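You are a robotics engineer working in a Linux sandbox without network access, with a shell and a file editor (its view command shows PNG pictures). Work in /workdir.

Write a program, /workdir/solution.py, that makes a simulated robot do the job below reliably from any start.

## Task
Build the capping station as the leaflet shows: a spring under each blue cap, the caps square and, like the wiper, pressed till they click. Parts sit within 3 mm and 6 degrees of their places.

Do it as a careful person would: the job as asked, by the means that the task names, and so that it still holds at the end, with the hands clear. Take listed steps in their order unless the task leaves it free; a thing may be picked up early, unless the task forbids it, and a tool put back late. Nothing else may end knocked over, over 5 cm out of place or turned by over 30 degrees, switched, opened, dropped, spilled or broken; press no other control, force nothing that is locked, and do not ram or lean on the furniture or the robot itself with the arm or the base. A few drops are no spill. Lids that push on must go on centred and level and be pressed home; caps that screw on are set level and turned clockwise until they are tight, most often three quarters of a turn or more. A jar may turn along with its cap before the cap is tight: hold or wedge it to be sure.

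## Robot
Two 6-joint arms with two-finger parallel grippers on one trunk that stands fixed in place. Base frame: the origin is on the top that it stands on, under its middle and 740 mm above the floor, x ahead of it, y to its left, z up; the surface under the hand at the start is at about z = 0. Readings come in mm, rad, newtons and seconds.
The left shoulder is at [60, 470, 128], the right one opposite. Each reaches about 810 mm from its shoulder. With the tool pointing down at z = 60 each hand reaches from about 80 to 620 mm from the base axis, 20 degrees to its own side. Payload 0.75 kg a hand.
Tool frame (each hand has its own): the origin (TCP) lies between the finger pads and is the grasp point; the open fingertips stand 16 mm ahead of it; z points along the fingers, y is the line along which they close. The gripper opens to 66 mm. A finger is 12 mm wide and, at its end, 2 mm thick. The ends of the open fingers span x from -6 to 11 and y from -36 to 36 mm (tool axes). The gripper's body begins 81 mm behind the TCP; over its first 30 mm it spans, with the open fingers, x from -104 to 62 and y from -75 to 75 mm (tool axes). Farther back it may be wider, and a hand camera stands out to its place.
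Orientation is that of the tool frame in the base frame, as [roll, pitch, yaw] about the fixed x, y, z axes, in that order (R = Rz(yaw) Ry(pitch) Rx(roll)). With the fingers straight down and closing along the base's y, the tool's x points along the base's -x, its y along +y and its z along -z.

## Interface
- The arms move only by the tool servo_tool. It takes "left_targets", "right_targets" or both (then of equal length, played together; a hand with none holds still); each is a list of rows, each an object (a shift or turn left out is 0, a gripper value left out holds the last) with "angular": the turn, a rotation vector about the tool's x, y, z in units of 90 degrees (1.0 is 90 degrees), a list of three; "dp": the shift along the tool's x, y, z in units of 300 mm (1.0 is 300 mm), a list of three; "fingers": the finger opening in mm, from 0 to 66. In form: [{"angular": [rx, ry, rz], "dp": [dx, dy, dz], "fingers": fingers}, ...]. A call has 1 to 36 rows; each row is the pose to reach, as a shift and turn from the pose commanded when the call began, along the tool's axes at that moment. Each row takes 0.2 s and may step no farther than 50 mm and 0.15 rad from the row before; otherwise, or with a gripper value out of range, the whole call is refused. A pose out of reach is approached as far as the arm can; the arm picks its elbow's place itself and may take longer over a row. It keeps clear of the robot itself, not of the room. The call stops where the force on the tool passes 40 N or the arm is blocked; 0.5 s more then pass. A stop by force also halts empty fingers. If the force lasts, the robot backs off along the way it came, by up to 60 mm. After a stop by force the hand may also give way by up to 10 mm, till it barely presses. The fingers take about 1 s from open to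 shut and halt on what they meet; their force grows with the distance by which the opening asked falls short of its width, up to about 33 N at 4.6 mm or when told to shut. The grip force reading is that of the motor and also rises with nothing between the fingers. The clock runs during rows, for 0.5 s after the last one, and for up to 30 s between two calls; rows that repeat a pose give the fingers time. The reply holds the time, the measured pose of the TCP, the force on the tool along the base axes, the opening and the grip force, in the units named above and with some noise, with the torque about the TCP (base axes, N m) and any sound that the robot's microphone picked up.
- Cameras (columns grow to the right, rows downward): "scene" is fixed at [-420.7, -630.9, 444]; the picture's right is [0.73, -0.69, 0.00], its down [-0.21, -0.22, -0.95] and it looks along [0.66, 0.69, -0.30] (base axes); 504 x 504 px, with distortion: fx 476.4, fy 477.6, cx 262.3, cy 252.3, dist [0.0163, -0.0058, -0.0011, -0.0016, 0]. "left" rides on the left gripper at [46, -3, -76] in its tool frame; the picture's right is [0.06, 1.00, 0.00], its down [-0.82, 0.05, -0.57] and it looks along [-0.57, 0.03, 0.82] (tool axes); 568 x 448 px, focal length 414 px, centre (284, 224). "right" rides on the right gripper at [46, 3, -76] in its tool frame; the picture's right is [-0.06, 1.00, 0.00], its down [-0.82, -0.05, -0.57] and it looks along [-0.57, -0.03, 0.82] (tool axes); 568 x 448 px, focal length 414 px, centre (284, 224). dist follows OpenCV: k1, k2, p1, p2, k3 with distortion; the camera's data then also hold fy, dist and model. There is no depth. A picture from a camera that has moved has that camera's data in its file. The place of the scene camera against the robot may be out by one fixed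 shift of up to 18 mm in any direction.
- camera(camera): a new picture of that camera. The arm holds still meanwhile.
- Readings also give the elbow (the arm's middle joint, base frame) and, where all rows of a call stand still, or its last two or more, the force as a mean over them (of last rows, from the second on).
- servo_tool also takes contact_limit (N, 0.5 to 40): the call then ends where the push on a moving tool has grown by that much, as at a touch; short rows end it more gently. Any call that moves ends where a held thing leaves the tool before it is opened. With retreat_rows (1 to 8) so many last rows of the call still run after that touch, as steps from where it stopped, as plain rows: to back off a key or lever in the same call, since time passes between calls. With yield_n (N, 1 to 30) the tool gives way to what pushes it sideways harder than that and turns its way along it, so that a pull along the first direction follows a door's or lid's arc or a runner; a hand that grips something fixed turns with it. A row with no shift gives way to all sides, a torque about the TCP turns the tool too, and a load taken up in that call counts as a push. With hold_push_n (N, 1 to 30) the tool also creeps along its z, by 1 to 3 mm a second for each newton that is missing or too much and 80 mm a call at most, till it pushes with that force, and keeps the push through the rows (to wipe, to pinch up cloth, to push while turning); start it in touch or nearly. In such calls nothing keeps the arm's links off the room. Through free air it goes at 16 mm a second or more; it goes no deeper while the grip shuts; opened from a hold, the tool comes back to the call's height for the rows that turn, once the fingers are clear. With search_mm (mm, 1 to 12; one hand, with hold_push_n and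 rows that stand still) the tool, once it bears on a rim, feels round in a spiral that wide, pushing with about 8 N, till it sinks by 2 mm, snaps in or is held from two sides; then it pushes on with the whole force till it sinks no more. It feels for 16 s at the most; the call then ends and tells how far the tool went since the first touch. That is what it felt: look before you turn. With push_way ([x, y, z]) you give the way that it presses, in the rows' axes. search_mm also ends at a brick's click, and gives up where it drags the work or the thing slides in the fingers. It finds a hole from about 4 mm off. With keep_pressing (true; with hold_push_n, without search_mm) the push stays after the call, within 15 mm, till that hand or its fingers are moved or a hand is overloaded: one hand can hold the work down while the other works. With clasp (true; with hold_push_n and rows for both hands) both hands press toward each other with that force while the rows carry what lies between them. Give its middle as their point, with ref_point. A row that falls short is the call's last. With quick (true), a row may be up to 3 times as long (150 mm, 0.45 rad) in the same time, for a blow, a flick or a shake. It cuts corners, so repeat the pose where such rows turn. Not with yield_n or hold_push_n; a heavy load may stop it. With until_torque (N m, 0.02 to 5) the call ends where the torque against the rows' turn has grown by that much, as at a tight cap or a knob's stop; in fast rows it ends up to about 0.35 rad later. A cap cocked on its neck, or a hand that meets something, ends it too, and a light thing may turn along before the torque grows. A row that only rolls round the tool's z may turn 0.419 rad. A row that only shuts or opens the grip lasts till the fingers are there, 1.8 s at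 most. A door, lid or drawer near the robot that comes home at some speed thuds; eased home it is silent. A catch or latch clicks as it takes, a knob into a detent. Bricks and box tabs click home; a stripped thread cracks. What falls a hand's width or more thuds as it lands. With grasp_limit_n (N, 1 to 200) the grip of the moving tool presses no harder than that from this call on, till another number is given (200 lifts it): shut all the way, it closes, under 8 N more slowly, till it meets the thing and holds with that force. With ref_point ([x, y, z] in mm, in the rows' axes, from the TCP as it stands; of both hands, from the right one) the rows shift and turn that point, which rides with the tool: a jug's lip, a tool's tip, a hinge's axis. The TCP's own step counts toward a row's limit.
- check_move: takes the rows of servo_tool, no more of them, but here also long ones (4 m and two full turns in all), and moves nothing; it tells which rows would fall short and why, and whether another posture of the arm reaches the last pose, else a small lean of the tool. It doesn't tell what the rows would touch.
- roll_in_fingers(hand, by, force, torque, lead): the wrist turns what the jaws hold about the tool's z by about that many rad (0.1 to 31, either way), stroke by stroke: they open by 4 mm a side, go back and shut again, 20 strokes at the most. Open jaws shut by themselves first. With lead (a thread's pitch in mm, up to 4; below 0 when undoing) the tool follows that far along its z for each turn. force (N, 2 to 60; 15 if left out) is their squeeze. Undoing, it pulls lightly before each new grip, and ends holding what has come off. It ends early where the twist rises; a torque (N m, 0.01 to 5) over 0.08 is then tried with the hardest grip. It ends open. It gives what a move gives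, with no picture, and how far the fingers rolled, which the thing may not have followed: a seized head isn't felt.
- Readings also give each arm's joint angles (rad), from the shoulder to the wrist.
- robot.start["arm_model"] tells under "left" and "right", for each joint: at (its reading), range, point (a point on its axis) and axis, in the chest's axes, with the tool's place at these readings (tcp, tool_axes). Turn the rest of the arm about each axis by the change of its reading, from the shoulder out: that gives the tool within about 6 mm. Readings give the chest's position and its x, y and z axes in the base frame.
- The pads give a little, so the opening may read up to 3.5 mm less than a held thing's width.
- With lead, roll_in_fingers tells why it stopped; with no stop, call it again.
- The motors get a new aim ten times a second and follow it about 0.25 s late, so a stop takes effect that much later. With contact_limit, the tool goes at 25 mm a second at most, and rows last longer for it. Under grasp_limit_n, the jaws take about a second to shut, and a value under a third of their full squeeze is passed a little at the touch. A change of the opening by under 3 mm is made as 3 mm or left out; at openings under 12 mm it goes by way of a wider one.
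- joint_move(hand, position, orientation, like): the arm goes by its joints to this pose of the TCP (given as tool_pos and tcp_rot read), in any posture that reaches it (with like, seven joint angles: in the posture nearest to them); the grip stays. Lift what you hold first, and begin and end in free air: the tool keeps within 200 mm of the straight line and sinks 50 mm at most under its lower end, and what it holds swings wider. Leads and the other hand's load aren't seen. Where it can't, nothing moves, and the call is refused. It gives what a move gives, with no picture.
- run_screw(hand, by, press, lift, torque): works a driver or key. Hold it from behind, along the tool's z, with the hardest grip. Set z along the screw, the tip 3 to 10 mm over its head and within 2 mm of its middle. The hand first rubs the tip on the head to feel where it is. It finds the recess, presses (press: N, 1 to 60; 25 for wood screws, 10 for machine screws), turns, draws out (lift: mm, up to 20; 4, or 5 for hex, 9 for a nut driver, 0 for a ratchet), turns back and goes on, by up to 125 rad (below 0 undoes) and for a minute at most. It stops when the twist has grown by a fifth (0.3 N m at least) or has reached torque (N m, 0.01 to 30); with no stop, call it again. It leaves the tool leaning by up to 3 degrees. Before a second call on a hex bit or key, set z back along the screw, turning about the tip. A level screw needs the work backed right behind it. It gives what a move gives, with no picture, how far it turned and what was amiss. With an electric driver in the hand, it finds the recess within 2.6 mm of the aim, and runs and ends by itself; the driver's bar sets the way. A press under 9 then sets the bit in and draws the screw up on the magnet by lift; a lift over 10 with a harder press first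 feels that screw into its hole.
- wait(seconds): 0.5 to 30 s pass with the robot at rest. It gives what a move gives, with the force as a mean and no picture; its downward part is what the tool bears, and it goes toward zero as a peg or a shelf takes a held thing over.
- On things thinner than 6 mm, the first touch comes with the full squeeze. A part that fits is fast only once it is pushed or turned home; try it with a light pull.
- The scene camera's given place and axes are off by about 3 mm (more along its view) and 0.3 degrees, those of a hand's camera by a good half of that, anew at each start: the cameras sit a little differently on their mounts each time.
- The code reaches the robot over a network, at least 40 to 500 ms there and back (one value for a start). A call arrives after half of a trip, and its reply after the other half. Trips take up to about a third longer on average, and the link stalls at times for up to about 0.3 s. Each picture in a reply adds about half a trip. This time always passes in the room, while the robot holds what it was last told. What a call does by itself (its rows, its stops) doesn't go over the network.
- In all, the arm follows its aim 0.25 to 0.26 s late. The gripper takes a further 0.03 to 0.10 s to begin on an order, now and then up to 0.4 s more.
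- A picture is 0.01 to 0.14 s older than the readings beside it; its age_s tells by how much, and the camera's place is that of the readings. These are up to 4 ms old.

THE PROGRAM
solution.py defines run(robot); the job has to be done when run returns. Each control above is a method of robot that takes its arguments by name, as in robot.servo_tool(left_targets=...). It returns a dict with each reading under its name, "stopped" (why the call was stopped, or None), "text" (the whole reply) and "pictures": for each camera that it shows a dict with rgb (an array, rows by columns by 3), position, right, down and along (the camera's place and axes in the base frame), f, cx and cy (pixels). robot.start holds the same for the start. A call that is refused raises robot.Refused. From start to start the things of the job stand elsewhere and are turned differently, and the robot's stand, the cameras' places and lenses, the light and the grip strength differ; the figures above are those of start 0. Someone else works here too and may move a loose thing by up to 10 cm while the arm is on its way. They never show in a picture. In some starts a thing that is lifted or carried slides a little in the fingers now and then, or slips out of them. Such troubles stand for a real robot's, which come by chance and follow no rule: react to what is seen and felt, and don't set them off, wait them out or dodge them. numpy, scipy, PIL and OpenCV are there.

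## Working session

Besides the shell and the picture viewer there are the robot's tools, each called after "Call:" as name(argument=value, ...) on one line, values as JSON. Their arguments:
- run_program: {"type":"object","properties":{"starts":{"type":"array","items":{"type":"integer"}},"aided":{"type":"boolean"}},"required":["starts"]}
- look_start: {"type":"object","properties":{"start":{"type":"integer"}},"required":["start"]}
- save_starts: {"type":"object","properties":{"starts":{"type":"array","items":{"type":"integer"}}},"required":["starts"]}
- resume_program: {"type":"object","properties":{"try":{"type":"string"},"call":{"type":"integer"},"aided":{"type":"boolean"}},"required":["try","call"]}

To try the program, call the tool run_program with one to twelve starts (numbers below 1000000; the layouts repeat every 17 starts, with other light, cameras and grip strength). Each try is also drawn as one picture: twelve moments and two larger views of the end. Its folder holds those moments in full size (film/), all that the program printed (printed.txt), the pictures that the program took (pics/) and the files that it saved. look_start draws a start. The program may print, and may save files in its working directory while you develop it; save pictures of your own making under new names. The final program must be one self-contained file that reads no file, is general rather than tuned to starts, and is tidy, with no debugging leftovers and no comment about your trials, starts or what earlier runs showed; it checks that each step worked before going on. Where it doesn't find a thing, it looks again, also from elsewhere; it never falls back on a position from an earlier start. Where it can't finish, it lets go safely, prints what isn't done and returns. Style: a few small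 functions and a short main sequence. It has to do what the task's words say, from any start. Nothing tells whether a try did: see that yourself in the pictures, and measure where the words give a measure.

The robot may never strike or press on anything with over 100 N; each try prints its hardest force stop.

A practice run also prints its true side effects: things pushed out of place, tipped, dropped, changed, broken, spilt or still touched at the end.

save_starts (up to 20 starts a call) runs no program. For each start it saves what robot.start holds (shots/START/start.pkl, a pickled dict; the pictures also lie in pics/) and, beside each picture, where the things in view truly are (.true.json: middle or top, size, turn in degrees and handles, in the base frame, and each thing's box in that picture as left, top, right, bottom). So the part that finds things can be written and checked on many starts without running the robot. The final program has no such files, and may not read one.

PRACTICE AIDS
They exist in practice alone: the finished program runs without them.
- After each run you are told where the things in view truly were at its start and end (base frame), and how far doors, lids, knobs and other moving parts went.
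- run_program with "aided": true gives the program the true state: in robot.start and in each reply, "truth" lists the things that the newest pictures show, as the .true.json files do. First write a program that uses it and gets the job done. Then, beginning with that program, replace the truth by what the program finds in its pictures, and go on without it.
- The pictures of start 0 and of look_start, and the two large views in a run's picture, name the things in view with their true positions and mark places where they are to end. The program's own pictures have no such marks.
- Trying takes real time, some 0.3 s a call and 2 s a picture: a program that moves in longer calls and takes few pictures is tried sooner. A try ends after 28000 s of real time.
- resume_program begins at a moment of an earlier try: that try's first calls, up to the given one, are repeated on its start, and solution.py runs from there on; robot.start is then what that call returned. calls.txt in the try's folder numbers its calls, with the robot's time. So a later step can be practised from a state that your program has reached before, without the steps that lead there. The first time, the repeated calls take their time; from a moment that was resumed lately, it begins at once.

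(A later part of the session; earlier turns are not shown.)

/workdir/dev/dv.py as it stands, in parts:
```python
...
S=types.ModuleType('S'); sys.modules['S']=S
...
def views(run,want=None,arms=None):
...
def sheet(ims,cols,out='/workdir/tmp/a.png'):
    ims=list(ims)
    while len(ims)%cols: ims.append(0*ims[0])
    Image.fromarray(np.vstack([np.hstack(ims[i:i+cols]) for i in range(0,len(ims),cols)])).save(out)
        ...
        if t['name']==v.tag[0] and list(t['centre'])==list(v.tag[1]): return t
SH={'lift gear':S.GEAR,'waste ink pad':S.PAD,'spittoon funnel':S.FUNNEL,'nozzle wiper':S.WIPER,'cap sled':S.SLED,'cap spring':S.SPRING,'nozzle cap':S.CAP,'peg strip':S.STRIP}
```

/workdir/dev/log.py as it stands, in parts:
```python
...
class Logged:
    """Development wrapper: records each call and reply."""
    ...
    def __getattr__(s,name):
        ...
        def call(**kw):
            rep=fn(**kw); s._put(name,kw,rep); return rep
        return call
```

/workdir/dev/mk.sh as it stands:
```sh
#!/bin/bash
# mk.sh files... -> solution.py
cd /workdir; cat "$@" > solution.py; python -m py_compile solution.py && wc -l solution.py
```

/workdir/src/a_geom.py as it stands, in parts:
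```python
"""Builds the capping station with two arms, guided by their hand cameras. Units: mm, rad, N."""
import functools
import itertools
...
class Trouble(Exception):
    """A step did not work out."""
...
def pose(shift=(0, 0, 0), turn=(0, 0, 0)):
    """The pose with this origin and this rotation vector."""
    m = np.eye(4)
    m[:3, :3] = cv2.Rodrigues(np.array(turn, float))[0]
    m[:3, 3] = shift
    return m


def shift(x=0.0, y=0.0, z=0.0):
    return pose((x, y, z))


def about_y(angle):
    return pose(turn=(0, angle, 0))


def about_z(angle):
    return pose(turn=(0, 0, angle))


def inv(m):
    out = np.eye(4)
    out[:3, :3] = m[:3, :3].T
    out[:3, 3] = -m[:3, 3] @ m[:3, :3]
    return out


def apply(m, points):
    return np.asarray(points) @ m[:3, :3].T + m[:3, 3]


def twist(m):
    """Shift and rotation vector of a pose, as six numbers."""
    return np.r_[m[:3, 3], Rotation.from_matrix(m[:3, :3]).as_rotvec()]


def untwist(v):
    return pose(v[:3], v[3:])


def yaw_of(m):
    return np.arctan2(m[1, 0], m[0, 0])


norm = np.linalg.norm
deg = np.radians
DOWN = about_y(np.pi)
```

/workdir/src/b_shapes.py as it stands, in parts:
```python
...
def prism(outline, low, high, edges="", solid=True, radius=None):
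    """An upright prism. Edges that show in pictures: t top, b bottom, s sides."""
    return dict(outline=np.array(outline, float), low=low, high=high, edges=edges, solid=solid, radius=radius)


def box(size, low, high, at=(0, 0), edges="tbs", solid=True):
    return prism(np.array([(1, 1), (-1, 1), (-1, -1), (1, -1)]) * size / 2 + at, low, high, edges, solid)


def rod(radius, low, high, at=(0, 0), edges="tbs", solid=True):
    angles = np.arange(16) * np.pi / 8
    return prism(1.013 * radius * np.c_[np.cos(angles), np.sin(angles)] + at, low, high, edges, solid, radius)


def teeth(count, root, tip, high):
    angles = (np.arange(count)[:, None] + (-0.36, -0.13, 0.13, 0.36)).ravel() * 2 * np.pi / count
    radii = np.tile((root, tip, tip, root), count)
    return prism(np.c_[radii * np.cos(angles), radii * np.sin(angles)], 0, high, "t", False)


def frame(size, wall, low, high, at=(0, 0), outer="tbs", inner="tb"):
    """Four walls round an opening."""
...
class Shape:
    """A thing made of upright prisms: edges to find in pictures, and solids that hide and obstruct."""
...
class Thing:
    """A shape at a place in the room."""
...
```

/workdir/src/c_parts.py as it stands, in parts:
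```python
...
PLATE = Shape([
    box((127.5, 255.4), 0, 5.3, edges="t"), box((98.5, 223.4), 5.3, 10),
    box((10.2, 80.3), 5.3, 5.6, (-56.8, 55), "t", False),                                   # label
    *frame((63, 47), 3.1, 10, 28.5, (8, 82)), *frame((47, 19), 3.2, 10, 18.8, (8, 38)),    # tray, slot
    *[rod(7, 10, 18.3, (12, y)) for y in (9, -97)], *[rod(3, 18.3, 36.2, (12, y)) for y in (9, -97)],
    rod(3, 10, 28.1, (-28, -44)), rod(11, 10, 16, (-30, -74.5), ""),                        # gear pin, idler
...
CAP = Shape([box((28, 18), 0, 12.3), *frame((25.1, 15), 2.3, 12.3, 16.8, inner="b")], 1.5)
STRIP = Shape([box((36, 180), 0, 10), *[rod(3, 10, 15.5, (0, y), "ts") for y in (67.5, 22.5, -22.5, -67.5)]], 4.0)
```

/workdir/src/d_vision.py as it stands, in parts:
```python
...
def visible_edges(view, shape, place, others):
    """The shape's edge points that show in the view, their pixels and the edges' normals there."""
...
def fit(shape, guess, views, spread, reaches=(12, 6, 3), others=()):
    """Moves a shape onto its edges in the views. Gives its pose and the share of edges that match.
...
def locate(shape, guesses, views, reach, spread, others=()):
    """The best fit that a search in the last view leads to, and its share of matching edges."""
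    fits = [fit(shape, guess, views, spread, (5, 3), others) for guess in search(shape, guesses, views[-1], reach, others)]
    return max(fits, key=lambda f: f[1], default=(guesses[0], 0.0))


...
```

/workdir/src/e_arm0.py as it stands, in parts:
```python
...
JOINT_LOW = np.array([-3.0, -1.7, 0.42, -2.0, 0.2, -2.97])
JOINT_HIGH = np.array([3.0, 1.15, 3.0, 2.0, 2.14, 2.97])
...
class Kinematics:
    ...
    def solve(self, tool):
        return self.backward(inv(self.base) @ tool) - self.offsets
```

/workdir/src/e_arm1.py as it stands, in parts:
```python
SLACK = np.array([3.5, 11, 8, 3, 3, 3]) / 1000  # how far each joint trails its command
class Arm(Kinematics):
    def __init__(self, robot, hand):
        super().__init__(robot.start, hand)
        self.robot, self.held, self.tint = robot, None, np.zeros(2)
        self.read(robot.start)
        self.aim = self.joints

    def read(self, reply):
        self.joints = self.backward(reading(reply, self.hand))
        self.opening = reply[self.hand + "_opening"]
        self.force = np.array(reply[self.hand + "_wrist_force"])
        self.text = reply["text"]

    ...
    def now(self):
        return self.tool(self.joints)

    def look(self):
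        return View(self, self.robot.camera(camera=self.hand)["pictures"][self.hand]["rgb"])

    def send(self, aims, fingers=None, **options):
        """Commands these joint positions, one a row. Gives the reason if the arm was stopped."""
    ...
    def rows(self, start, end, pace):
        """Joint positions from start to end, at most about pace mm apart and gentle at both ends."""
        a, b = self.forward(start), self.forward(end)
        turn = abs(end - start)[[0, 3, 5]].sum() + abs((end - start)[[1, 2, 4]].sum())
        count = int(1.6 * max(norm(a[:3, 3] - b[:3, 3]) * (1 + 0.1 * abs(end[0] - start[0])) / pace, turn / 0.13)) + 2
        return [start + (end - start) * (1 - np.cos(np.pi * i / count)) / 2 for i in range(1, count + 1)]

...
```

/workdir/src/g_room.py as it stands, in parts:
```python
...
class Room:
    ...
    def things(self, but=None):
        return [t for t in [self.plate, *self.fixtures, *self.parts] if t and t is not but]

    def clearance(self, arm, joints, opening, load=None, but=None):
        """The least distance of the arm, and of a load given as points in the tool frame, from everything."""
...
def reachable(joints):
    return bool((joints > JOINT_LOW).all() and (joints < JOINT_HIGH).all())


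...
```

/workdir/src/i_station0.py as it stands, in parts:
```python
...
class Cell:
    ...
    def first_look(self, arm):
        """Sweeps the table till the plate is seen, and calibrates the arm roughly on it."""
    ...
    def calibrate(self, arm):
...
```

View /workdir/tmp/a.png

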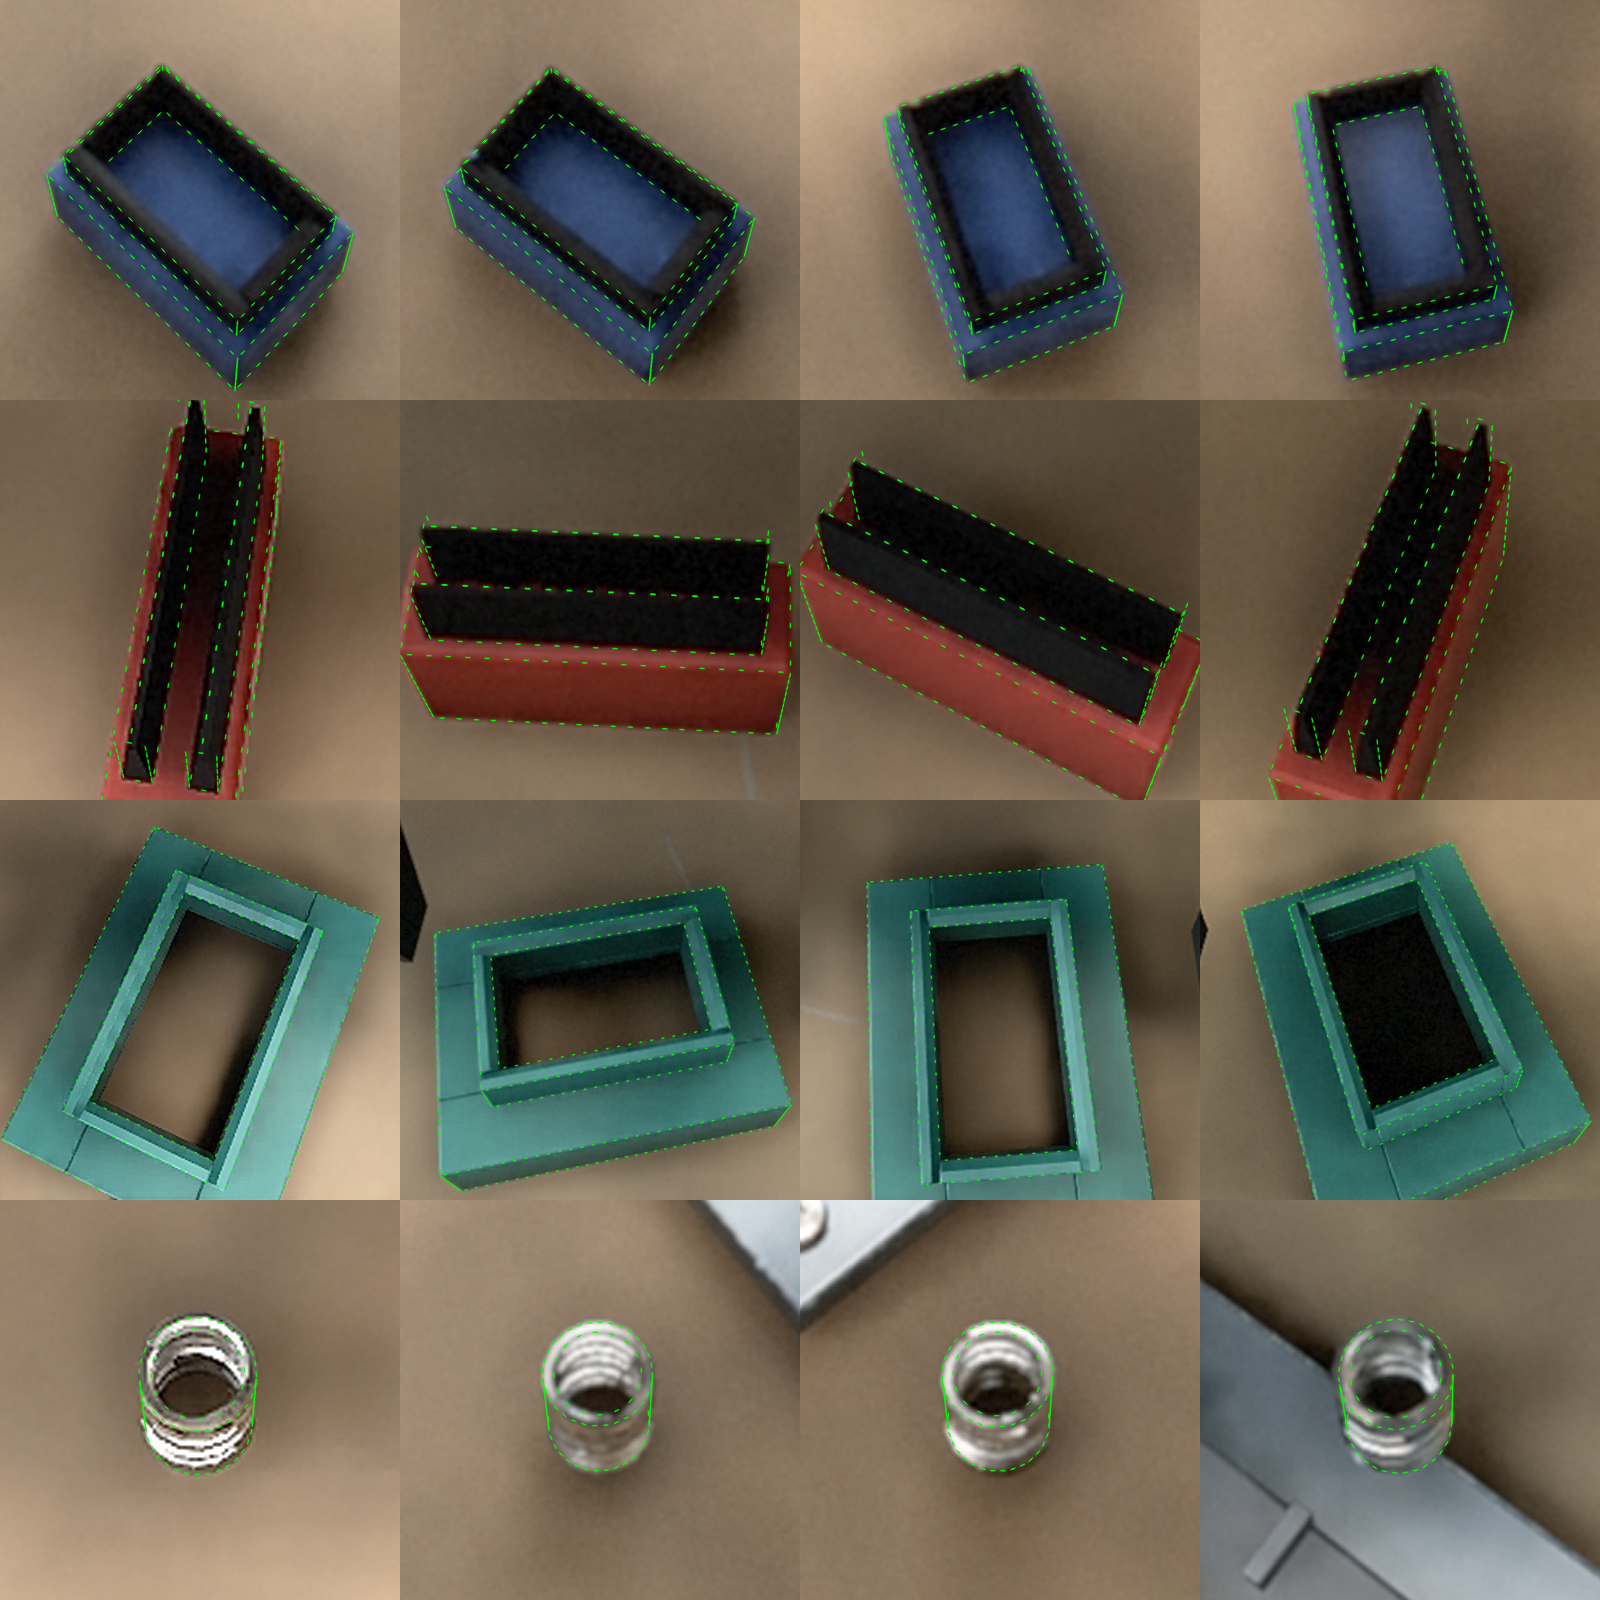

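```bash
cd /workdir
python - <<'E'
s=open('src/c_parts.py').read()
s=s[:s.index('GEAR = ')]
s+='''STRIP = Shape([box((36, 180), 0, 10), *[rod(3, 10, 15.5, (0, y), "ts") for y in (67.5, 22.5, -22.5, -67.5)]], 4.0)
PEGS = (36, 12, -12, -36)


class Kind:
    """A sort of part. Its own frame lies under its middle, and along the plate's once it is seated."""

    def __init__(self, name, prisms, step, widths, height, depth, round_=False, clicks=False):
        self.name, self.shape, self.round, self.clicks = name, Shape(prisms, step), round_, clicks
        self.widths = widths    # the width between the fingers, for each of its axes that they may close along
        self.height = height    # where the fingers hold it
        self.depth = depth      # how far it slides down onto its seat
        self.turns = [about_z(a) for a in np.arange(0, 2 * np.pi, np.pi / (12 if round_ else 1))]


GEAR = Kind("gear", [teeth(20, 16.1, 18.1, 7), rod(17.5, 0, 7, edges=""), rod(7.5, 7, 22),
                     rod(3.15, 0, 22, edges="t", solid=False)], 2.0, dict(y=15), 15.5, 19, round_=True)
PAD = Kind("pad", [box((55.9, 39.9), 0, 32.4)], 2.0, dict(y=40), 26.5, 18.5)
FUNNEL = Kind("funnel", [box((63.2, 47.3), 0, 18.2), *frame((44, 28), 3.17, 18.2, 29.1, inner="t")],
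              2.0, dict(y=47), 10, 15.5)
WIPER = Kind("wiper", [box((39.7, 11.8), -0.3, 20.6), *[box((33.8, 2.6), 20.6, 31, (0, y), "b") for y in (3, -3)],
                       *[box((33.8, 0.1), 31, 32.2, (0, y), "t", False) for y in (3, -3)]],
             1.5, dict(x=40, y=12), 17, 9, clicks=True)
SLED = Kind("sled", [box((40, 124), 0.4, 11.6), *[rod(3.35, 0, 11.6, (0, y), "t", False) for y in (53, -53)],
                     *[rod(3.45, 11.6, 32.9, (0, y), "bs") for y in PEGS],
                     *[rod(2.2, 32.9, 33.9, (0, y), "t") for y in PEGS]], 2.0, dict(x=40), 8, 19)
SPRING = Kind("spring", [rod(5.55, 1.2, 14.8), rod(4.45, 1.2, 14.8, edges="t", solid=False)],
              1.2, dict(y=12, z=15), 8.5, 22, round_=True)
CAP = Kind("cap", [box((27.6, 17.6), 0, 12), *frame((24.5, 14.5), 2.17, 12, 16.7, inner="b")],
           1.5, dict(x=28, y=18), 8, 7, clicks=True)

# The leaflet's steps: each part, and its seat on the plate.
STEPS = [(GEAR, shift(-28, -44, 10)), (PAD, shift(8, 82, 10)), (FUNNEL, shift(8, 82, 28.5)), (WIPER, shift(8, 38, 10)),
         (SLED, shift(12, -44, 18.3)), *[(SPRING, shift(12, y - 44, 30.3)) for y in PEGS],
         *[(CAP, shift(12, y - 44, 45.3)) for y in PEGS]]


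class Part(Thing):
    def __init__(self, kind, place):
        super().__init__(kind.shape, place)
        self.kind, self.grip = kind, None  # the grip is its pose in the frame of the tool that holds it

    def outline(self, grip=None):
        """Points on it in the tool frame."""
        return apply(self.grip if grip is None else grip, np.vstack([self.shape.points[::5], self.shape.corners[::3]]))
'''
open('src/c_parts.py','w').write(s)
s=open('dev/dv.py').read()
s=s.replace("SH={'lift gear':S.GEAR,'waste ink pad':S.PAD,'spittoon funnel':S.FUNNEL,'nozzle wiper':S.WIPER,'cap sled':S.SLED,'cap spring':S.SPRING,'nozzle cap':S.CAP,'peg strip':S.STRIP}",
"KN={'lift gear':S.GEAR,'waste ink pad':S.PAD,'spittoon funnel':S.FUNNEL,'nozzle wiper':S.WIPER,'cap sled':S.SLED,'cap spring':S.SPRING,'nozzle cap':S.CAP}\nSH={**{k:v.shape for k,v in KN.items()},'peg strip':S.STRIP}")
open('dev/dv.py','w').write(s)

s=open('src/e_arm1.py').read()
s+='''
    def glide(self, tool, step=3.0, **options):
        """Goes along a straight line. Joints that have to turn round take up their slack first."""
        start, move = self.now, twist(inv(self.now) @ tool)
        count = int(max(norm(move[:3]) / step, norm(move[3:]) / 0.05)) + 1
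        path = [self.solve(start @ untwist(move * i / count)) for i in range(1, count + 1)]
        lead, way = self.aim - self.joints, path[-1] - self.joints
        turning = (abs(way) > 0.3 * SLACK) & (lead * np.sign(way) < 0.3 * SLACK)
        lead = np.where(turning, np.sign(way) * SLACK, lead.clip(-1.6 * SLACK, 1.6 * SLACK))
        stopped = self.send([q + lead for q in path], **options)
        if stopped:
            raise Trouble(f"the {self.hand} arm was stopped: {stopped}")

    def settle(self, tool, point, tolerance):
        """Brings a point of the tool to rest exactly, with the slack taken up for going on downward."""
        goal = self.solve(tool)
        way = np.where(self.solve(tool @ shift(z=5)) - goal < -0.002, -1, 1)
        lead = way * self.lag
        for _ in range(6):
            back = goal - 2.5 * way * SLACK
            stopped = self.send(self.rows(self.aim, back, 12) + [back] + list(np.linspace(back, goal + lead, 7)[1:]))
            if stopped:
                raise Trouble(f"the {self.hand} arm was stopped: {stopped}")
            miss = apply(self.now, point) - apply(tool, point)
            self.lag = (way * (self.aim - self.joints)).clip(0, 2.5 * SLACK)
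            print("   settle", miss, (self.joints - goal) * 1000, self.lag * 1000)
            if norm(miss * (1, 1, 0.4)) < tolerance:
                return
            lead = lead + 0.8 * (goal - self.joints)

    def fingers(self, opening):
        self.send([self.aim], opening)
'''
s=s.replace("self.aim = self.joints\n\n    def read","self.aim, self.lag = self.joints, SLACK\n\n    def read")
open('src/e_arm1.py','w').write(s)
E
cat > src/j_handling.py <<'E'


# ---------------------------------------------------------------- taking parts and putting them down

PINCH = np.array([3.3, 0, 12.0])  # where the fingers bear on a part, in the tool frame
FINGERTIP = np.array([(8.5, 0, 17.3), (-2, 0, 17.3), (11, 0, 5), (-6, 0, 5)])
AXES = dict(x=0, y=1, z=2)
Grasp = collections.namedtuple("Grasp", "cost arm grip width opening")


def pinching(point, heading, tilt):
    """The tool pose that pinches this point, leaning about the line along which the fingers close."""
    return pose(point, (0, 0, heading)) @ about_y(tilt) @ DOWN @ pose(-PINCH)


def strain(arm, tool):
    """How awkward the pose is for the arm: infinite where it is out of reach."""
    joints = arm.solve(tool)
    if not reachable(joints):
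        return np.inf
    room = np.minimum(joints - JOINT_LOW, JOINT_HIGH - joints)
    return 10 * np.maximum(0.3 - room, 0).sum() + 2 * max(1.2 - joints[2], 0) + 0.1 * abs(joints[5])


class Hands(Cell):
    """Picks, carries and sets down."""

    def fits(self, arm, tool, openings, part):
        """The clearance of the hand at this pose and on its way there."""
        return min(self.room.clearance(arm, arm.solve(tool @ shift(z=-back)), opening, but=part)
                   for back in (0, 15, 45) for opening in openings)

    def grasps(self, part, tilts):
        """The ways in which either hand can take the part as it lies."""
        kind, found = part.kind, []
        middle, floor = apply(part.pose, (0, 0, kind.height)), apply(part.pose, part.shape.corners)[:, 2].min()
        for turn, (axis, width), tilt in itertools.product(kind.turns, kind.widths.items(), tilts):
            for sign in (1, -1):
                dx, dy, dz = sign * (part.pose @ turn)[:3, AXES[axis]]
                tool = pinching(middle, np.arctan2(-dx, dy), deg(tilt))
                tool = shift(z=max(0, floor + 1.5 - apply(tool, FINGERTIP)[:, 2].min())) @ tool
                if abs(dz) > 0.13 or any(np.allclose(tool, other, atol=0.02) for other in found):
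                    continue
                found.append(tool)
                for arm in self.arms:
                    cost = max(strain(arm, tool), strain(arm, tool @ shift(z=-45))) + abs(tilt) / 10
                    for spare in (18, 11, 6) if cost < np.inf else ():
                        gap = self.fits(arm, tool, [width + spare], part)
                        if gap > 0.8:
                            yield Grasp(cost + (18 - spare) / 4 + 2 / gap, arm, inv(tool) @ part.pose, width, width + spare)
                            break

    def see(self, arm, part):
        """Looks at a part that should stand under the hand, and gives its pose."""
        view, others = arm.look(), self.room.things(but=part)
        found, match = locate(part.shape, [part.pose], [view], 25, (3, 3, 0.7, 0.005, 0.005, 0.1), others)
        print("   see", part.kind.name, round(match, 2), twist(inv(part.pose) @ found) * (1, 1, 1, 57, 57, 57))
        if match < 0.55:
            raise Trouble(f"the {part.kind.name} is not where it was")
        return found

    def pick(self, part, grasp):
        arm = grasp.arm
        back = shift(z=-14 - apply(grasp.grip, part.shape.corners)[:, 2].min().clip(max=17) * -1 - 17.3)
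        back = shift(z=apply(grasp.grip, part.shape.corners)[:, 2].min() - 17.3 - 12)
        self.move(arm, arm.solve(part.pose @ inv(grasp.grip) @ shift(z=-20) @ back), grasp.opening)
        for _ in range(2):
            part.pose = self.see(arm, part)
            tool = part.pose @ inv(grasp.grip)
            if norm(twist(inv(tool @ back) @ arm.now)[:3]) < 1.5:
                break
            arm.settle(tool @ back, PINCH, 0.8)
        arm.glide(tool)
        part.grip = inv(arm.now) @ part.pose
        print("   at grasp", twist(inv(tool) @ arm.now) * (1, 1, 1, 57, 57, 57))
        arm.fingers(0)
        print("   opening", arm.opening, arm.text)
        arm.held = part
        arm.glide(shift(z=30) @ arm.now, 6)
E
sed -i 's/^import functools/import collections\nimport functools/' src/a_geom.py
cat > dev/aid.py <<'E'
KN={'lift gear':GEAR,'waste ink pad':PAD,'spittoon funnel':FUNNEL,'nozzle wiper':WIPER,'cap sled':SLED,'cap spring':SPRING,'nozzle cap':CAP}
def aided_setup(robot,cls):
    """survey + calibration, or the state saved by an earlier run when resuming"""
    import os
    np.set_printoptions(precision=2,suppress=True,linewidth=200)
    c=cls(robot); truth={}
    class Spy:
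        def __getattr__(s,n): return getattr(robot,n)
        def camera(s,**kw):
            r=robot.camera(**kw)
            for t in r.get('truth',[]): truth[t['name'],tuple(np.round(np.array(t['centre'])/15))]=t
            return r
    for a in c.arms: a.robot=Spy()
    robot.tag='survey'
    for a in c.arms: c.first_look(a)
    for t in truth.values():
        P=pose([*t['centre'][:2],t['foot_top_z'][0]],(0,0,deg(t['yaw'])))
        if 'leaf' in t['name']: c.room.fixtures+=[Thing(Shape([prism([(-97,0),(97,0),(44,265)],-210,210)]),P@about_z(np.pi/2)@pose(turn=(np.pi/2,0,0))),Thing(Shape([box((100,2000),0,900)]),shift(t['centre'][0]+150))]
        elif 'strip' in t['name']: c.room.fixtures.append(Thing(STRIP,P@about_z(np.pi/2)))
        else: c.room.parts.append(Part(KN[t['name']],P@about_z(np.pi/2)))
    c.room.fixtures.append(Thing(Shape([box((3000,100),0,900)]),shift(0,625)))
    robot.tag='plate'
    for a in c.arms: c.calibrate(a)
    return c
E
cat > dev/exp7.py <<'E'
def grow(c,seated):
    prisms=list(PLATE.prisms)
    for kind,rel in seated:
        for p in kind.shape.prisms:
            prisms.append(dict(p,outline=apply(rel,np.c_[p['outline'],0*p['outline'][:,0]])[:,:2],low=p['low']+rel[2,3],high=p['high']+rel[2,3]))
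    c.room.plate=Thing(Shape(prisms,2.5),c.calibration.plate)
def T(m): return twist(m)*(1,1,1,57,57,57)
def run(robot):
    robot=Logged(robot); c=aided_setup(robot,Hands); seated=[]
    for kind,seat in STEPS:
      robot.tag=kind.name; print('=====',kind.name)
      try:
        plans=[]; goal=c.room.plate.pose@seat
        for part in c.room.parts:
            if part.kind is not kind: continue
            for g in sorted(c.grasps(part,[0]),key=lambda g:g.cost)[:6]:
                if abs(g.grip[2,2])<.9: continue
                for turn in kind.turns[::2 if kind.round else 1]:
                    tool=goal@turn@inv(g.grip); s=strain(g.arm,tool)
                    if s<np.inf:
                        gap=c.fits(g.arm,tool,[g.width,g.width+8],part)
                        if gap>.5: plans.append((g.cost+s+3/gap-(g.width>20),part,g,turn,gap))
        if not plans: print('no plan'); continue
        cost,part,g,turn,gap=min(plans,key=lambda p:p[0]); arm=g.arm; print(arm.hand,part.pose[:3,3],cost,g.width,g.opening,gap)
        c.pick(part,g)
        c.move(arm,arm.solve(shift(z=kind.depth+22)@goal@turn@inv(part.grip)))
        for attempt in range(1):
            view=arm.look()
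            found,m=fit(kind.shape,view.tool@part.grip,[view],(1.5,1.5,1,.01,.01,.03),(12,6,3)); grip=inv(view.tool)@found
            print('   in hand',round(m,2),T(grip@inv(part.grip)),grip[:3,3]); part.grip=grip; part.pose=found
            st,m=fit(c.room.plate.shape,c.room.plate.pose,[view],(.7,.7,.7,.003,.003,.004),(6,3),[part]); print('   station',round(m,2),T(inv(c.room.plate.pose)@st),len(visible_edges(view,c.room.plate.shape,st,[part])[0]))
            goal=st@seat
            if kind.round: turn=about_z(yaw_of(inv(goal)@found))
            tool=goal@turn@inv(grip); rel=lambda:T(inv(goal)@arm.now@grip@inv(turn))
            arm.settle(shift(z=kind.depth+3)@tool,grip[:3,3],.35); print('   above',rel(),arm.force)
            arm.glide(shift(z=kind.depth-3.5)@tool,1.5); print('   entry',rel(),arm.force)
            if rel()[2]>kind.depth-2:
                arm.look()
                arm.send([arm.aim]*3,hold_push_n=28 if kind.clicks else 8,search_mm=4); print('   search',rel(),arm.force,arm.text); arm.aim=arm.joints
            else:
                for k in range(8):
                    z=rel()[2]; arm.glide(shift(z=-4)@arm.now,2); print('   down',rel(),arm.force, 'click' in arm.text)
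                    if z-rel()[2]<1.5: break
                if kind.clicks:
                    arm.send([arm.aim]*15,hold_push_n=28); print('   push',rel(),arm.force,arm.text)
        arm.look()
        arm.send([arm.joints]); arm.fingers(g.width+9); arm.held=None; print('   released',rel())
        arm.glide(shift(z=45)@arm.now,5); arm.fingers(66)
        view=arm.look(); c.room.parts.remove(part)
        st,m=fit(c.room.plate.shape,c.room.plate.pose,[view],(.7,.7,.7,.003,.003,.004),(6,3),[Thing(kind.shape,goal)])
        found,m2=fit(kind.shape,st@seat@turn,[view],(1,1,2,.02,.02,.05),(12,6,3),[c.room.plate]); print('   check',round(m,2),round(m2,2),T(inv(st@seat@turn)@found),[t for t in robot._last.get('truth',[]) if KN.get(t['name']) is kind and norm(t['centre']-goal[:3,3])<25])
        seated.append((kind,seat)); grow(c,seated)
      except Trouble as e:
        print('TROUBLE',e,arm.text); break
E
sed -i 's/rep=fn(\*\*kw); s._put/rep=fn(**kw); s._last=rep; s._put/' dev/log.py
sed -i '/clip(max=17)/d' src/j_handling.py
dev/mk.sh src/*.py dev/log.py dev/aid.py dev/exp7.py
```

```text
917 solution.py
```

Call:
run_program(starts=[17], aided=true)

```text
start 17: the program ran to its end; ended at 350 s after 157 calls; force stops 0; side effects: none; picture: runs/012_start17/film.png
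truly, at the start (base frame, mm): lift gear middle [144.0, -7.0, 11.0], turned -115.0 degrees; waste ink pad middle [435.0, 43.0, 17.0], turned -146.0 degrees; spittoon funnel middle [127.0, 322.0, 15.0], turned 64.0 degrees; cap sled middle [84.0, 102.0, 17.0], turned -99.0 degrees; cap spring middle [264.0, 204.0, 8.0], turned 101.0 degrees; cap spring middle [255.0, -128.0, 8.0], turned -20.0 degrees; cap spring middle [423.0, -57.0, 8.0], turned 28.0 degrees; cap spring middle [365.0, -93.0, 8.0], turned 170.0 degrees; nozzle wiper middle [342.0, 280.0, 16.0], turned 140.0 degrees; nozzle cap middle [288.0, -259.0, 9.0], turned 89.0 degrees; nozzle cap middle [427.0, -114.0, 9.0], turned 60.0 degrees; nozzle cap middle [507.0, -270.0, 9.0], turned 34.0 degrees; nozzle cap middle [222.0, -195.0, 9.0], turned -78.0 degrees; peg strip middle [375.0, -255.0, 8.0], turned -90.0 degrees; station leaflet middle [619.0, 59.0, 133.0], turned -87.0 degrees
truly, at the end (base frame, mm): lift gear middle [249.0, -19.0, 21.0], turned -127.0 degrees; waste ink pad middle [285.0, 107.0, 36.0], turned -90.0 degrees; spittoon funnel middle [127.0, 322.0, 15.0], turned 64.0 degrees; cap sled middle [125.0, 87.0, 17.0], turned -99.0 degrees; cap spring middle [255.0, -128.0, 8.0], turned -20.0 degrees; cap spring middle [423.0, -57.0, 8.0], turned 28.0 degrees; cap spring middle [365.0, -93.0, 8.0], turned 170.0 degrees; nozzle wiper middle [285.0, 56.0, 27.0], turned 90.0 degrees; nozzle cap middle [288.0, -259.0, 9.0], turned 89.0 degrees; nozzle cap middle [427.0, -114.0, 9.0], turned 60.0 degrees; nozzle cap middle [507.0, -270.0, 9.0], turned 34.0 degrees; nozzle cap middle [222.0, -195.0, 9.0], turned -78.0 degrees; peg strip middle [375.0, -255.0, 8.0], turned -90.0 degrees
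ght [ 84. 102.   0.] 3.1332832893803886 40 58 2.141801533983284
   see sled 0.88 [-3.49 -1.12  0.25 -0.11 -0.02  0.03]
   settle [  1.11  -0.19 -10.34] [  1.64  23.73 -10.67  -9.23   2.57   7.23] [ 4.8   0.   10.67  7.5   2.57  0.27]
   settle [  0.87  -3.2  -10.23] [-2.34 14.8   6.38  2.11  2.82 -0.71] [7.46 0.   2.15 5.27 4.88 2.43]
   settle [ 1.12 -0.26 -9.44] [ -0.92  12.48   7.8   -2.32 -11.69  -2.29] [7.91 0.   0.   7.5  0.   4.58]
   settle [0.44 0.43 0.03] [  0.54   6.   -11.55  -3.41   7.39  -2.24] [7.19 0.   8.75 7.5  2.35 6.36]
   see sled 0.95 [-0.12 -0.08  0.29  0.05  0.07 -0.02]
   at grasp [ 2.93 -0.12  5.28  0.39  1.45 -0.18]
   opening 39.0 clock: 345.3
left_tool_pos: [362.8, 470.5, 227.9]
left_tcp_rot: [-3.119, 0.0, 3.14]
left_wrist_force: [1.7, -0.5, 0.2]
left_mean force: [1.1, -0.17, -0.05]
left_moment: [0.02, -0.04, -0.02]
left_opening: 65.9
left_finger_force: 0.1
left_joint angles: [-0.016, -0.185, 0.0, 1.777, 0.023, 1.552, -0.019]
left_elbow: [62.8, 469.9, 434.2]
right_tool_pos: [73.8, 104.8, 27.4]
right_tcp_rot: [3.002, -0.016, -1.819]
right_wrist_force: [-1.6, -8.4, 7.2]
right_mean force: [-1.07, -5.21, 8.86]
right_moment: [0.11, -0.13, 0.03]
right_opening: 39.0
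right_finger_force: 25.4
right_joint angles: [1.497, 0.92, 0.0, 0.775, 0.141, 1.44, 0.157]
right_elbow: [79.8, -196.0, 262.0]
right joints allow a turn about the tool's z of: [2.793, -3.142]
chest position: [-0.1, -0.1, 128.0]
chest axes: [[1.0, 0.0, 0.0], [0.0, 1.0, 0.0], [0.0, 0.0, 1.0]]
TROUBLE the right arm was stopped: stopped in row 9 (right hand): the held thing left the tool; the commanded pose is now the measured one clock: 349.9
left_tool_pos: [362.7, 470.5, 228.2]
left_tcp_rot: [-3.119, 0.0, 3.14]
left_wrist_force: [-0.1, -0.9, 0.5]
left_moment: [0.02, 0.02, 0.02]
left_opening: 65.9
left_finger_force: 0.1
left_joint angles: [-0.017, -0.185, 0.0, 1.777, 0.023, 1.552, -0.019]
left_elbow: [62.8, 469.9, 434.2]
right_tool_pos: [153.2, 74.5, 64.1]
right_tcp_rot: [3.013, -0.019, -1.775]
right_wrist_force: [-1.6, -5.9, -1.2]
right_moment: [0.03, -0.03, -0.01]
right_opening: 0.0
right_finger_force: 19.9
right_joint angles: [1.354, 0.805, 0.0, 0.869, 0.129, 1.491, -0.023]
right_elbow: [114.9, -218.0, 293.0]
right joints allow a turn about the tool's z of: [2.967, -2.967]
chest position: [-0.1, -0.1, 128.0]
chest axes: [[1.0, 0.0, 0.0], [0.0, 1.0, 0.0], [0.0, 0.0, 1.0]]
stopped in row 9 (right hand): the held thing left the tool; the commanded pose is now the measured one
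```

```bash
cd /workdir && cat > dev/p.sh <<'E'
#!/bin/bash
# printed output of a run without the long reply texts
grep -vE '^(left_|right_|chest |left joints|right joints)' /workdir/runs/$1*/printed.txt | cut -c1-${2:-220}
E
chmod +x dev/p.sh; dev/p.sh 012 | head -120
```

```text
===== gear
right [144.  -7.   0.] 0.9424858874304528 15 33 4.088942415379305
   see gear 0.98 [-2.54 -2.51 -0.03 -0.04 -0.01  1.84]
   settle [ 1.17 -2.76 -0.85] [-1.13 -4.79 11.24 -5.5  -3.53 -4.77] [ 4.63 15.79  0.    7.5   0.    7.5 ]
   settle [ 0.25 -0.86 -0.61] [-2.5  -0.49  3.1   4.04 -0.74 -7.49] [ 6.9  15.32  0.    3.36  0.    7.5 ]
   settle [-1.02  0.33  0.72] [ 3.93 -0.83 -1.28 -4.03  1.56  6.45] [ 2.48 16.05  0.    7.5   1.14  6.37]
   settle [ 0.22 -1.68 -1.66] [-2.76  2.94  1.23  4.07  4.55 -6.04] [ 6.02 12.95  0.    3.32  5.38  7.5 ]
   settle [0.25 0.7  0.47] [ 0.89 -3.04  3.34 -2.76 -7.38  1.73] [ 4.58 16.58  0.    6.89  0.    7.5 ]
   see gear 0.96 [-0.18 -0.23 -0.19 -0.06  0.    0.07]
   at grasp [ 2.82  0.09  2.38  0.09  0.38 -0.44]
   opening 13.0 clock: 181.3
   in hand 0.59 [-1.07  0.16 -0.28 -0.07  0.18 -0.66] [-0.68  0.14 24.84]
   station 0.6 [-0.   -0.17 -0.33 -0.15 -0.   -0.05] 360
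   settle [-1.03  0.28 -1.31] [-1.24  4.02 -2.22  7.86  2.17 -4.62] [ 5.82 12.56  2.22  0.    2.17  7.5 ]
   settle [ 0.36  0.27 -0.07] [-1.27  0.28 -0.21  1.86 -1.53  3.02] [ 6.84 13.09  1.98  0.    0.21  7.5 ]
   settle [ 0.03 -0.55 -0.84] [ 0.98 -0.94  4.57 -3.3  -4.03 -0.26] [ 5.61 14.08  0.    2.42  0.    7.5 ]
   settle [ 0.14 -1.08 -0.58] [-2.55  2.67 -2.45  3.22  6.66 -5.75] [ 8.35 11.22  0.74  0.    3.96  7.5 ]
   settle [-0.74  0.37  1.43] [ 3.11 -4.31  2.26 -3.27 -1.74  3.18] [ 4.73 16.07  0.    2.45  0.88  7.5 ]
   settle [ 0.02  0.34 -0.5 ] [-1.09  1.29 -0.43  3.05 -1.31 -4.24] [ 6.43 13.92  0.    0.    0.    7.5 ]
   above [ 0.02  0.28 21.5   0.09  0.14  0.12] [ 0.6 -0.2  0.1]
   entry [-0.2   0.07 14.91 -0.01  0.22  0.22] [0.9 3.  1.5]
   down [-0.37  0.01 11.11 -0.07  0.26  0.4 ] [0.8 2.3 2.1] False
   down [-0.48  0.18  7.06 -0.15  0.19  0.46] [2.  3.1 1.9] False
   down [-0.68  0.2   4.35  0.13  0.14  0.56] [1.7 3.  2.3] False
   down [-0.46  0.14 -0.54 -0.11  0.25  0.83] [1.  1.7 4.4] False
   down [-0.49  0.25 -0.58  0.01  0.04  0.91] [ 0.9  1.5 10.7] False
   released [-0.17  0.28 -0.27  0.04 -0.01  1.43]
   check 0.71 0.96 [ 0.26 -0.18  0.1   0.3   0.12 -5.19] [{'name': 'lift gear', 'centre': [249.0, -19.0, 21.0], 'size': [36.0, 36.0, 22.0], 'yaw': -127.0, 'tilt': 0, 'foot_top_z': [10.0, 32.0]}]
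===== pad
left [435.  43.   0.] 2.2124744341870928 40 58 2.699999999999953
   see pad 0.98 [-0.92 -3.47  0.02  0.01 -0.05 -0.01]
   settle [ -0.08   3.2  -10.33] [ 1.89 11.52 12.98  4.47 -6.91  0.94] [1.61 0.   0.   0.   0.   2.06]
   settle [-0.54  1.78 -3.84] [ 0.71  2.35  8.5   1.62 -1.98  1.73] [1.28 0.   0.   0.   0.   0.52]
   settle [-0.41  0.2  -0.8 ] [-0.73  1.32  0.22  1.09  1.28  0.14] [2.15 0.   0.   0.   0.   0.73]
   see pad 0.97 [ 0.77  0.26 -0.1  -0.02 -0.21  0.04]
   at grasp [ 2.79  0.14 10.32  0.11  1.46  0.16]
   opening 28.6 clock: 239.7
   in hand 0.43 [-0.71 -0.72  0.36 -0.14  0.46  0.03] [-0.7  -0.74 28.55]
   station 0.88 [ 0.07  0.41  0.06 -0.12 -0.05  0.1 ] 209
   settle [ 0.5  -0.86  1.82] [-1.05 -5.07  1.19  1.98 -4.19 -1.61] [3.2  5.07 0.   0.   0.   2.34]
   settle [-0.75  0.02 -0.15] [-2.72 -2.09  3.8   2.5  -3.38 -6.33] [5.71 6.15 0.   0.   0.   7.5 ]
   settle [-0.19  1.05  0.93] [ 1.65 -3.75  2.43 -1.41  2.12  1.41] [3.51 9.47 0.   0.   0.   5.67]
   settle [-0.13  0.24  0.24] [-0.2  -1.33  1.19  0.49 -0.14 -0.12] [ 4.04 10.05  0.    0.    0.    6.08]
   above [-0.11  0.19 21.74 -0.   -0.03 -0.02] [-1.6  0.2  1.2]
   entry [-1.91  3.37 14.69  0.43  0.35  0.04] [-1.2  3.   7. ]
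   down [-1.38  3.21 13.35  0.13  0.34  0.32] [-0.4  0.9 13.1] False
   released [-1.45  3.67 13.47  0.25  0.34  0.43]
   check 0.81 0.41 [ 0.67  0.02  4.45 -0.2   0.46  0.15] []
===== funnel
no plan
===== wiper
left [342. 280.   0.] 0.261371950693285 40 58 2.9000000000000163
   see wiper 0.94 [ 2.95 -2.03 -0.31 -0.03  0.02  0.51]
   settle [ 0.    0.86 -1.14] [ 2.28  1.5   2.52 -0.34 -2.7   3.45] [1.76 8.56 0.   0.34 0.   2.63]
   settle [-0.88  0.65 -0.  ] [ 0.05  0.19 -0.15  0.08  5.39  5.63] [2.17 8.67 0.   0.19 3.23 0.  ]
   settle [-0.11 -0.02  0.09] [ 2.   -2.6   3.06 -4.18 -4.03  3.37] [ 0.18 11.31  0.    4.39  0.    0.  ]
   see wiper 0.88 [-0.04  0.45 -0.29 -0.09 -0.    0.04]
   at grasp [3.73 0.43 2.11 0.06 0.49 0.34]
   opening 38.9 clock: 282.8
   in hand 0.3 [ 1.69  0.61  0.91  0.13 -0.19 -0.99] [ 0.93  0.16 27.8 ]
   station 0.75 [ 0.    0.64  0.23 -0.03  0.1   0.04] 678
   settle [ 0.19 -3.47  1.45] [-5.63 -0.6  -4.32  5.37 -6.95 -4.01] [ 5.8  11.9   4.32  0.    0.    4.01]
   settle [ 0.69 -0.73  0.24] [-2.21  2.92 -5.76  6.08  3.16 -1.08] [6.89 8.86 9.21 0.   0.   4.29]
   settle [0.17 1.13 0.06] [ 2.43 -4.69  7.64 -2.02 -5.45  4.31] [ 4.02 14.13  0.42  0.    0.    0.  ]
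   settle [ 0.23 -0.95  0.52] [-2.22  2.45 -5.98  3.69  3.83 -2.12] [ 6.73 10.74  7.92  0.    0.    2.74]
   settle [0.15 0.14 0.3 ] [-0.13 -0.34 -0.49  1.22  1.12 -2.87] [ 6.41 11.58  7.22  0.    0.    5.19]
   above [ 0.13  0.13 12.3   0.04 -0.05  0.13] [-1.1 -0.8  1.2]
   entry [ 0.96 -0.28  6.    0.04 -0.03  0.14] [-2.   1.6  3.9]
   down [ 0.86 -0.28  5.8   0.04 -0.03  0.09] [-2.5  1.6 11.7] False
   push [ 0.38 -6.47 -2.75 -1.45 -0.38 -0.49] [-4.3  6.1 29.6] clock: 310.7
   released [ 5.9  -7.57 -2.5  -2.41 -1.16 -0.51]
   check 0.76 0.38 [-0.22  0.31  0.41 -0.15 -0.05 -0.16] [{'name': 'nozzle wiper', 'centre': [285.0, 56.0, 27.0], 'size': [12.0, 40.0, 32.0], 'yaw': 90.0, 'tilt': 53, 'foot_top_z': [13.0, 42.0]}]
===== sled
right [ 84. 102.   0.] 3.1332832893803886 40 58 2.141801533983284
   see sled 0.88 [-3.49 -1.12  0.25 -0.11 -0.02  0.03]
   settle [  1.11  -0.19 -10.34] [  1.64  23.73 -10.67  -9.23   2.57   7.23] [ 4.8   0.   10.67  7.5   2.57  0.27]
   settle [  0.87  -3.2  -10.23] [-2.34 14.8   6.38  2.11  2.82 -0.71] [7.46 0.   2.15 5.27 4.88 2.43]
   settle [ 1.12 -0.26 -9.44] [ -0.92  12.48   7.8   -2.32 -11.69  -2.29] [7.91 0.   0.   7.5  0.   4.58]
   settle [0.44 0.43 0.03] [  0.54   6.   -11.55  -3.41   7.39  -2.24] [7.19 0.   8.75 7.5  2.35 6.36]
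   see sled 0.95 [-0.12 -0.08  0.29  0.05  0.07 -0.02]
   at grasp [ 2.93 -0.12  5.28  0.39  1.45 -0.18]
   opening 39.0 clock: 345.3
TROUBLE the right arm was stopped: stopped in row 9 (right hand): the held thing left the tool; the commanded pose is now the measured one clock: 349.9
stopped in row 9 (right hand): the held thing left the tool; the commanded pose is now the measured one
```

```bash
cd /workdir && cat > tmp/t14.py <<'E'
import sys,time; sys.path.insert(0,'/workdir/dev')
from dv import *
arms,V=views('012',lambda e:e['tag'] not in('survey','plate'))
print([(v.n,v.tag) for v in V])
sheet([np.ascontiguousarray(cv2.resize((255*(v.rgb/255.)**.7).astype(np.uint8),None,fx=.75,fy=.75,interpolation=cv2.INTER_AREA)[::-1,::-1]) for v in V if v.tag!='sled' ][:16],4)
E
python tmp/t14.py
```

```text
[(67, 'gear'), (73, 'gear'), (78, 'gear'), (91, 'gear'), (96, 'gear'), (99, 'pad'), (103, 'pad'), (108, 'pad'), (115, 'pad'), (120, 'pad'), (122, 'wiper'), (126, 'wiper'), (131, 'wiper'), (140, 'wiper'), (145, 'wiper'), (148, 'sled'), (153, 'sled')]
```

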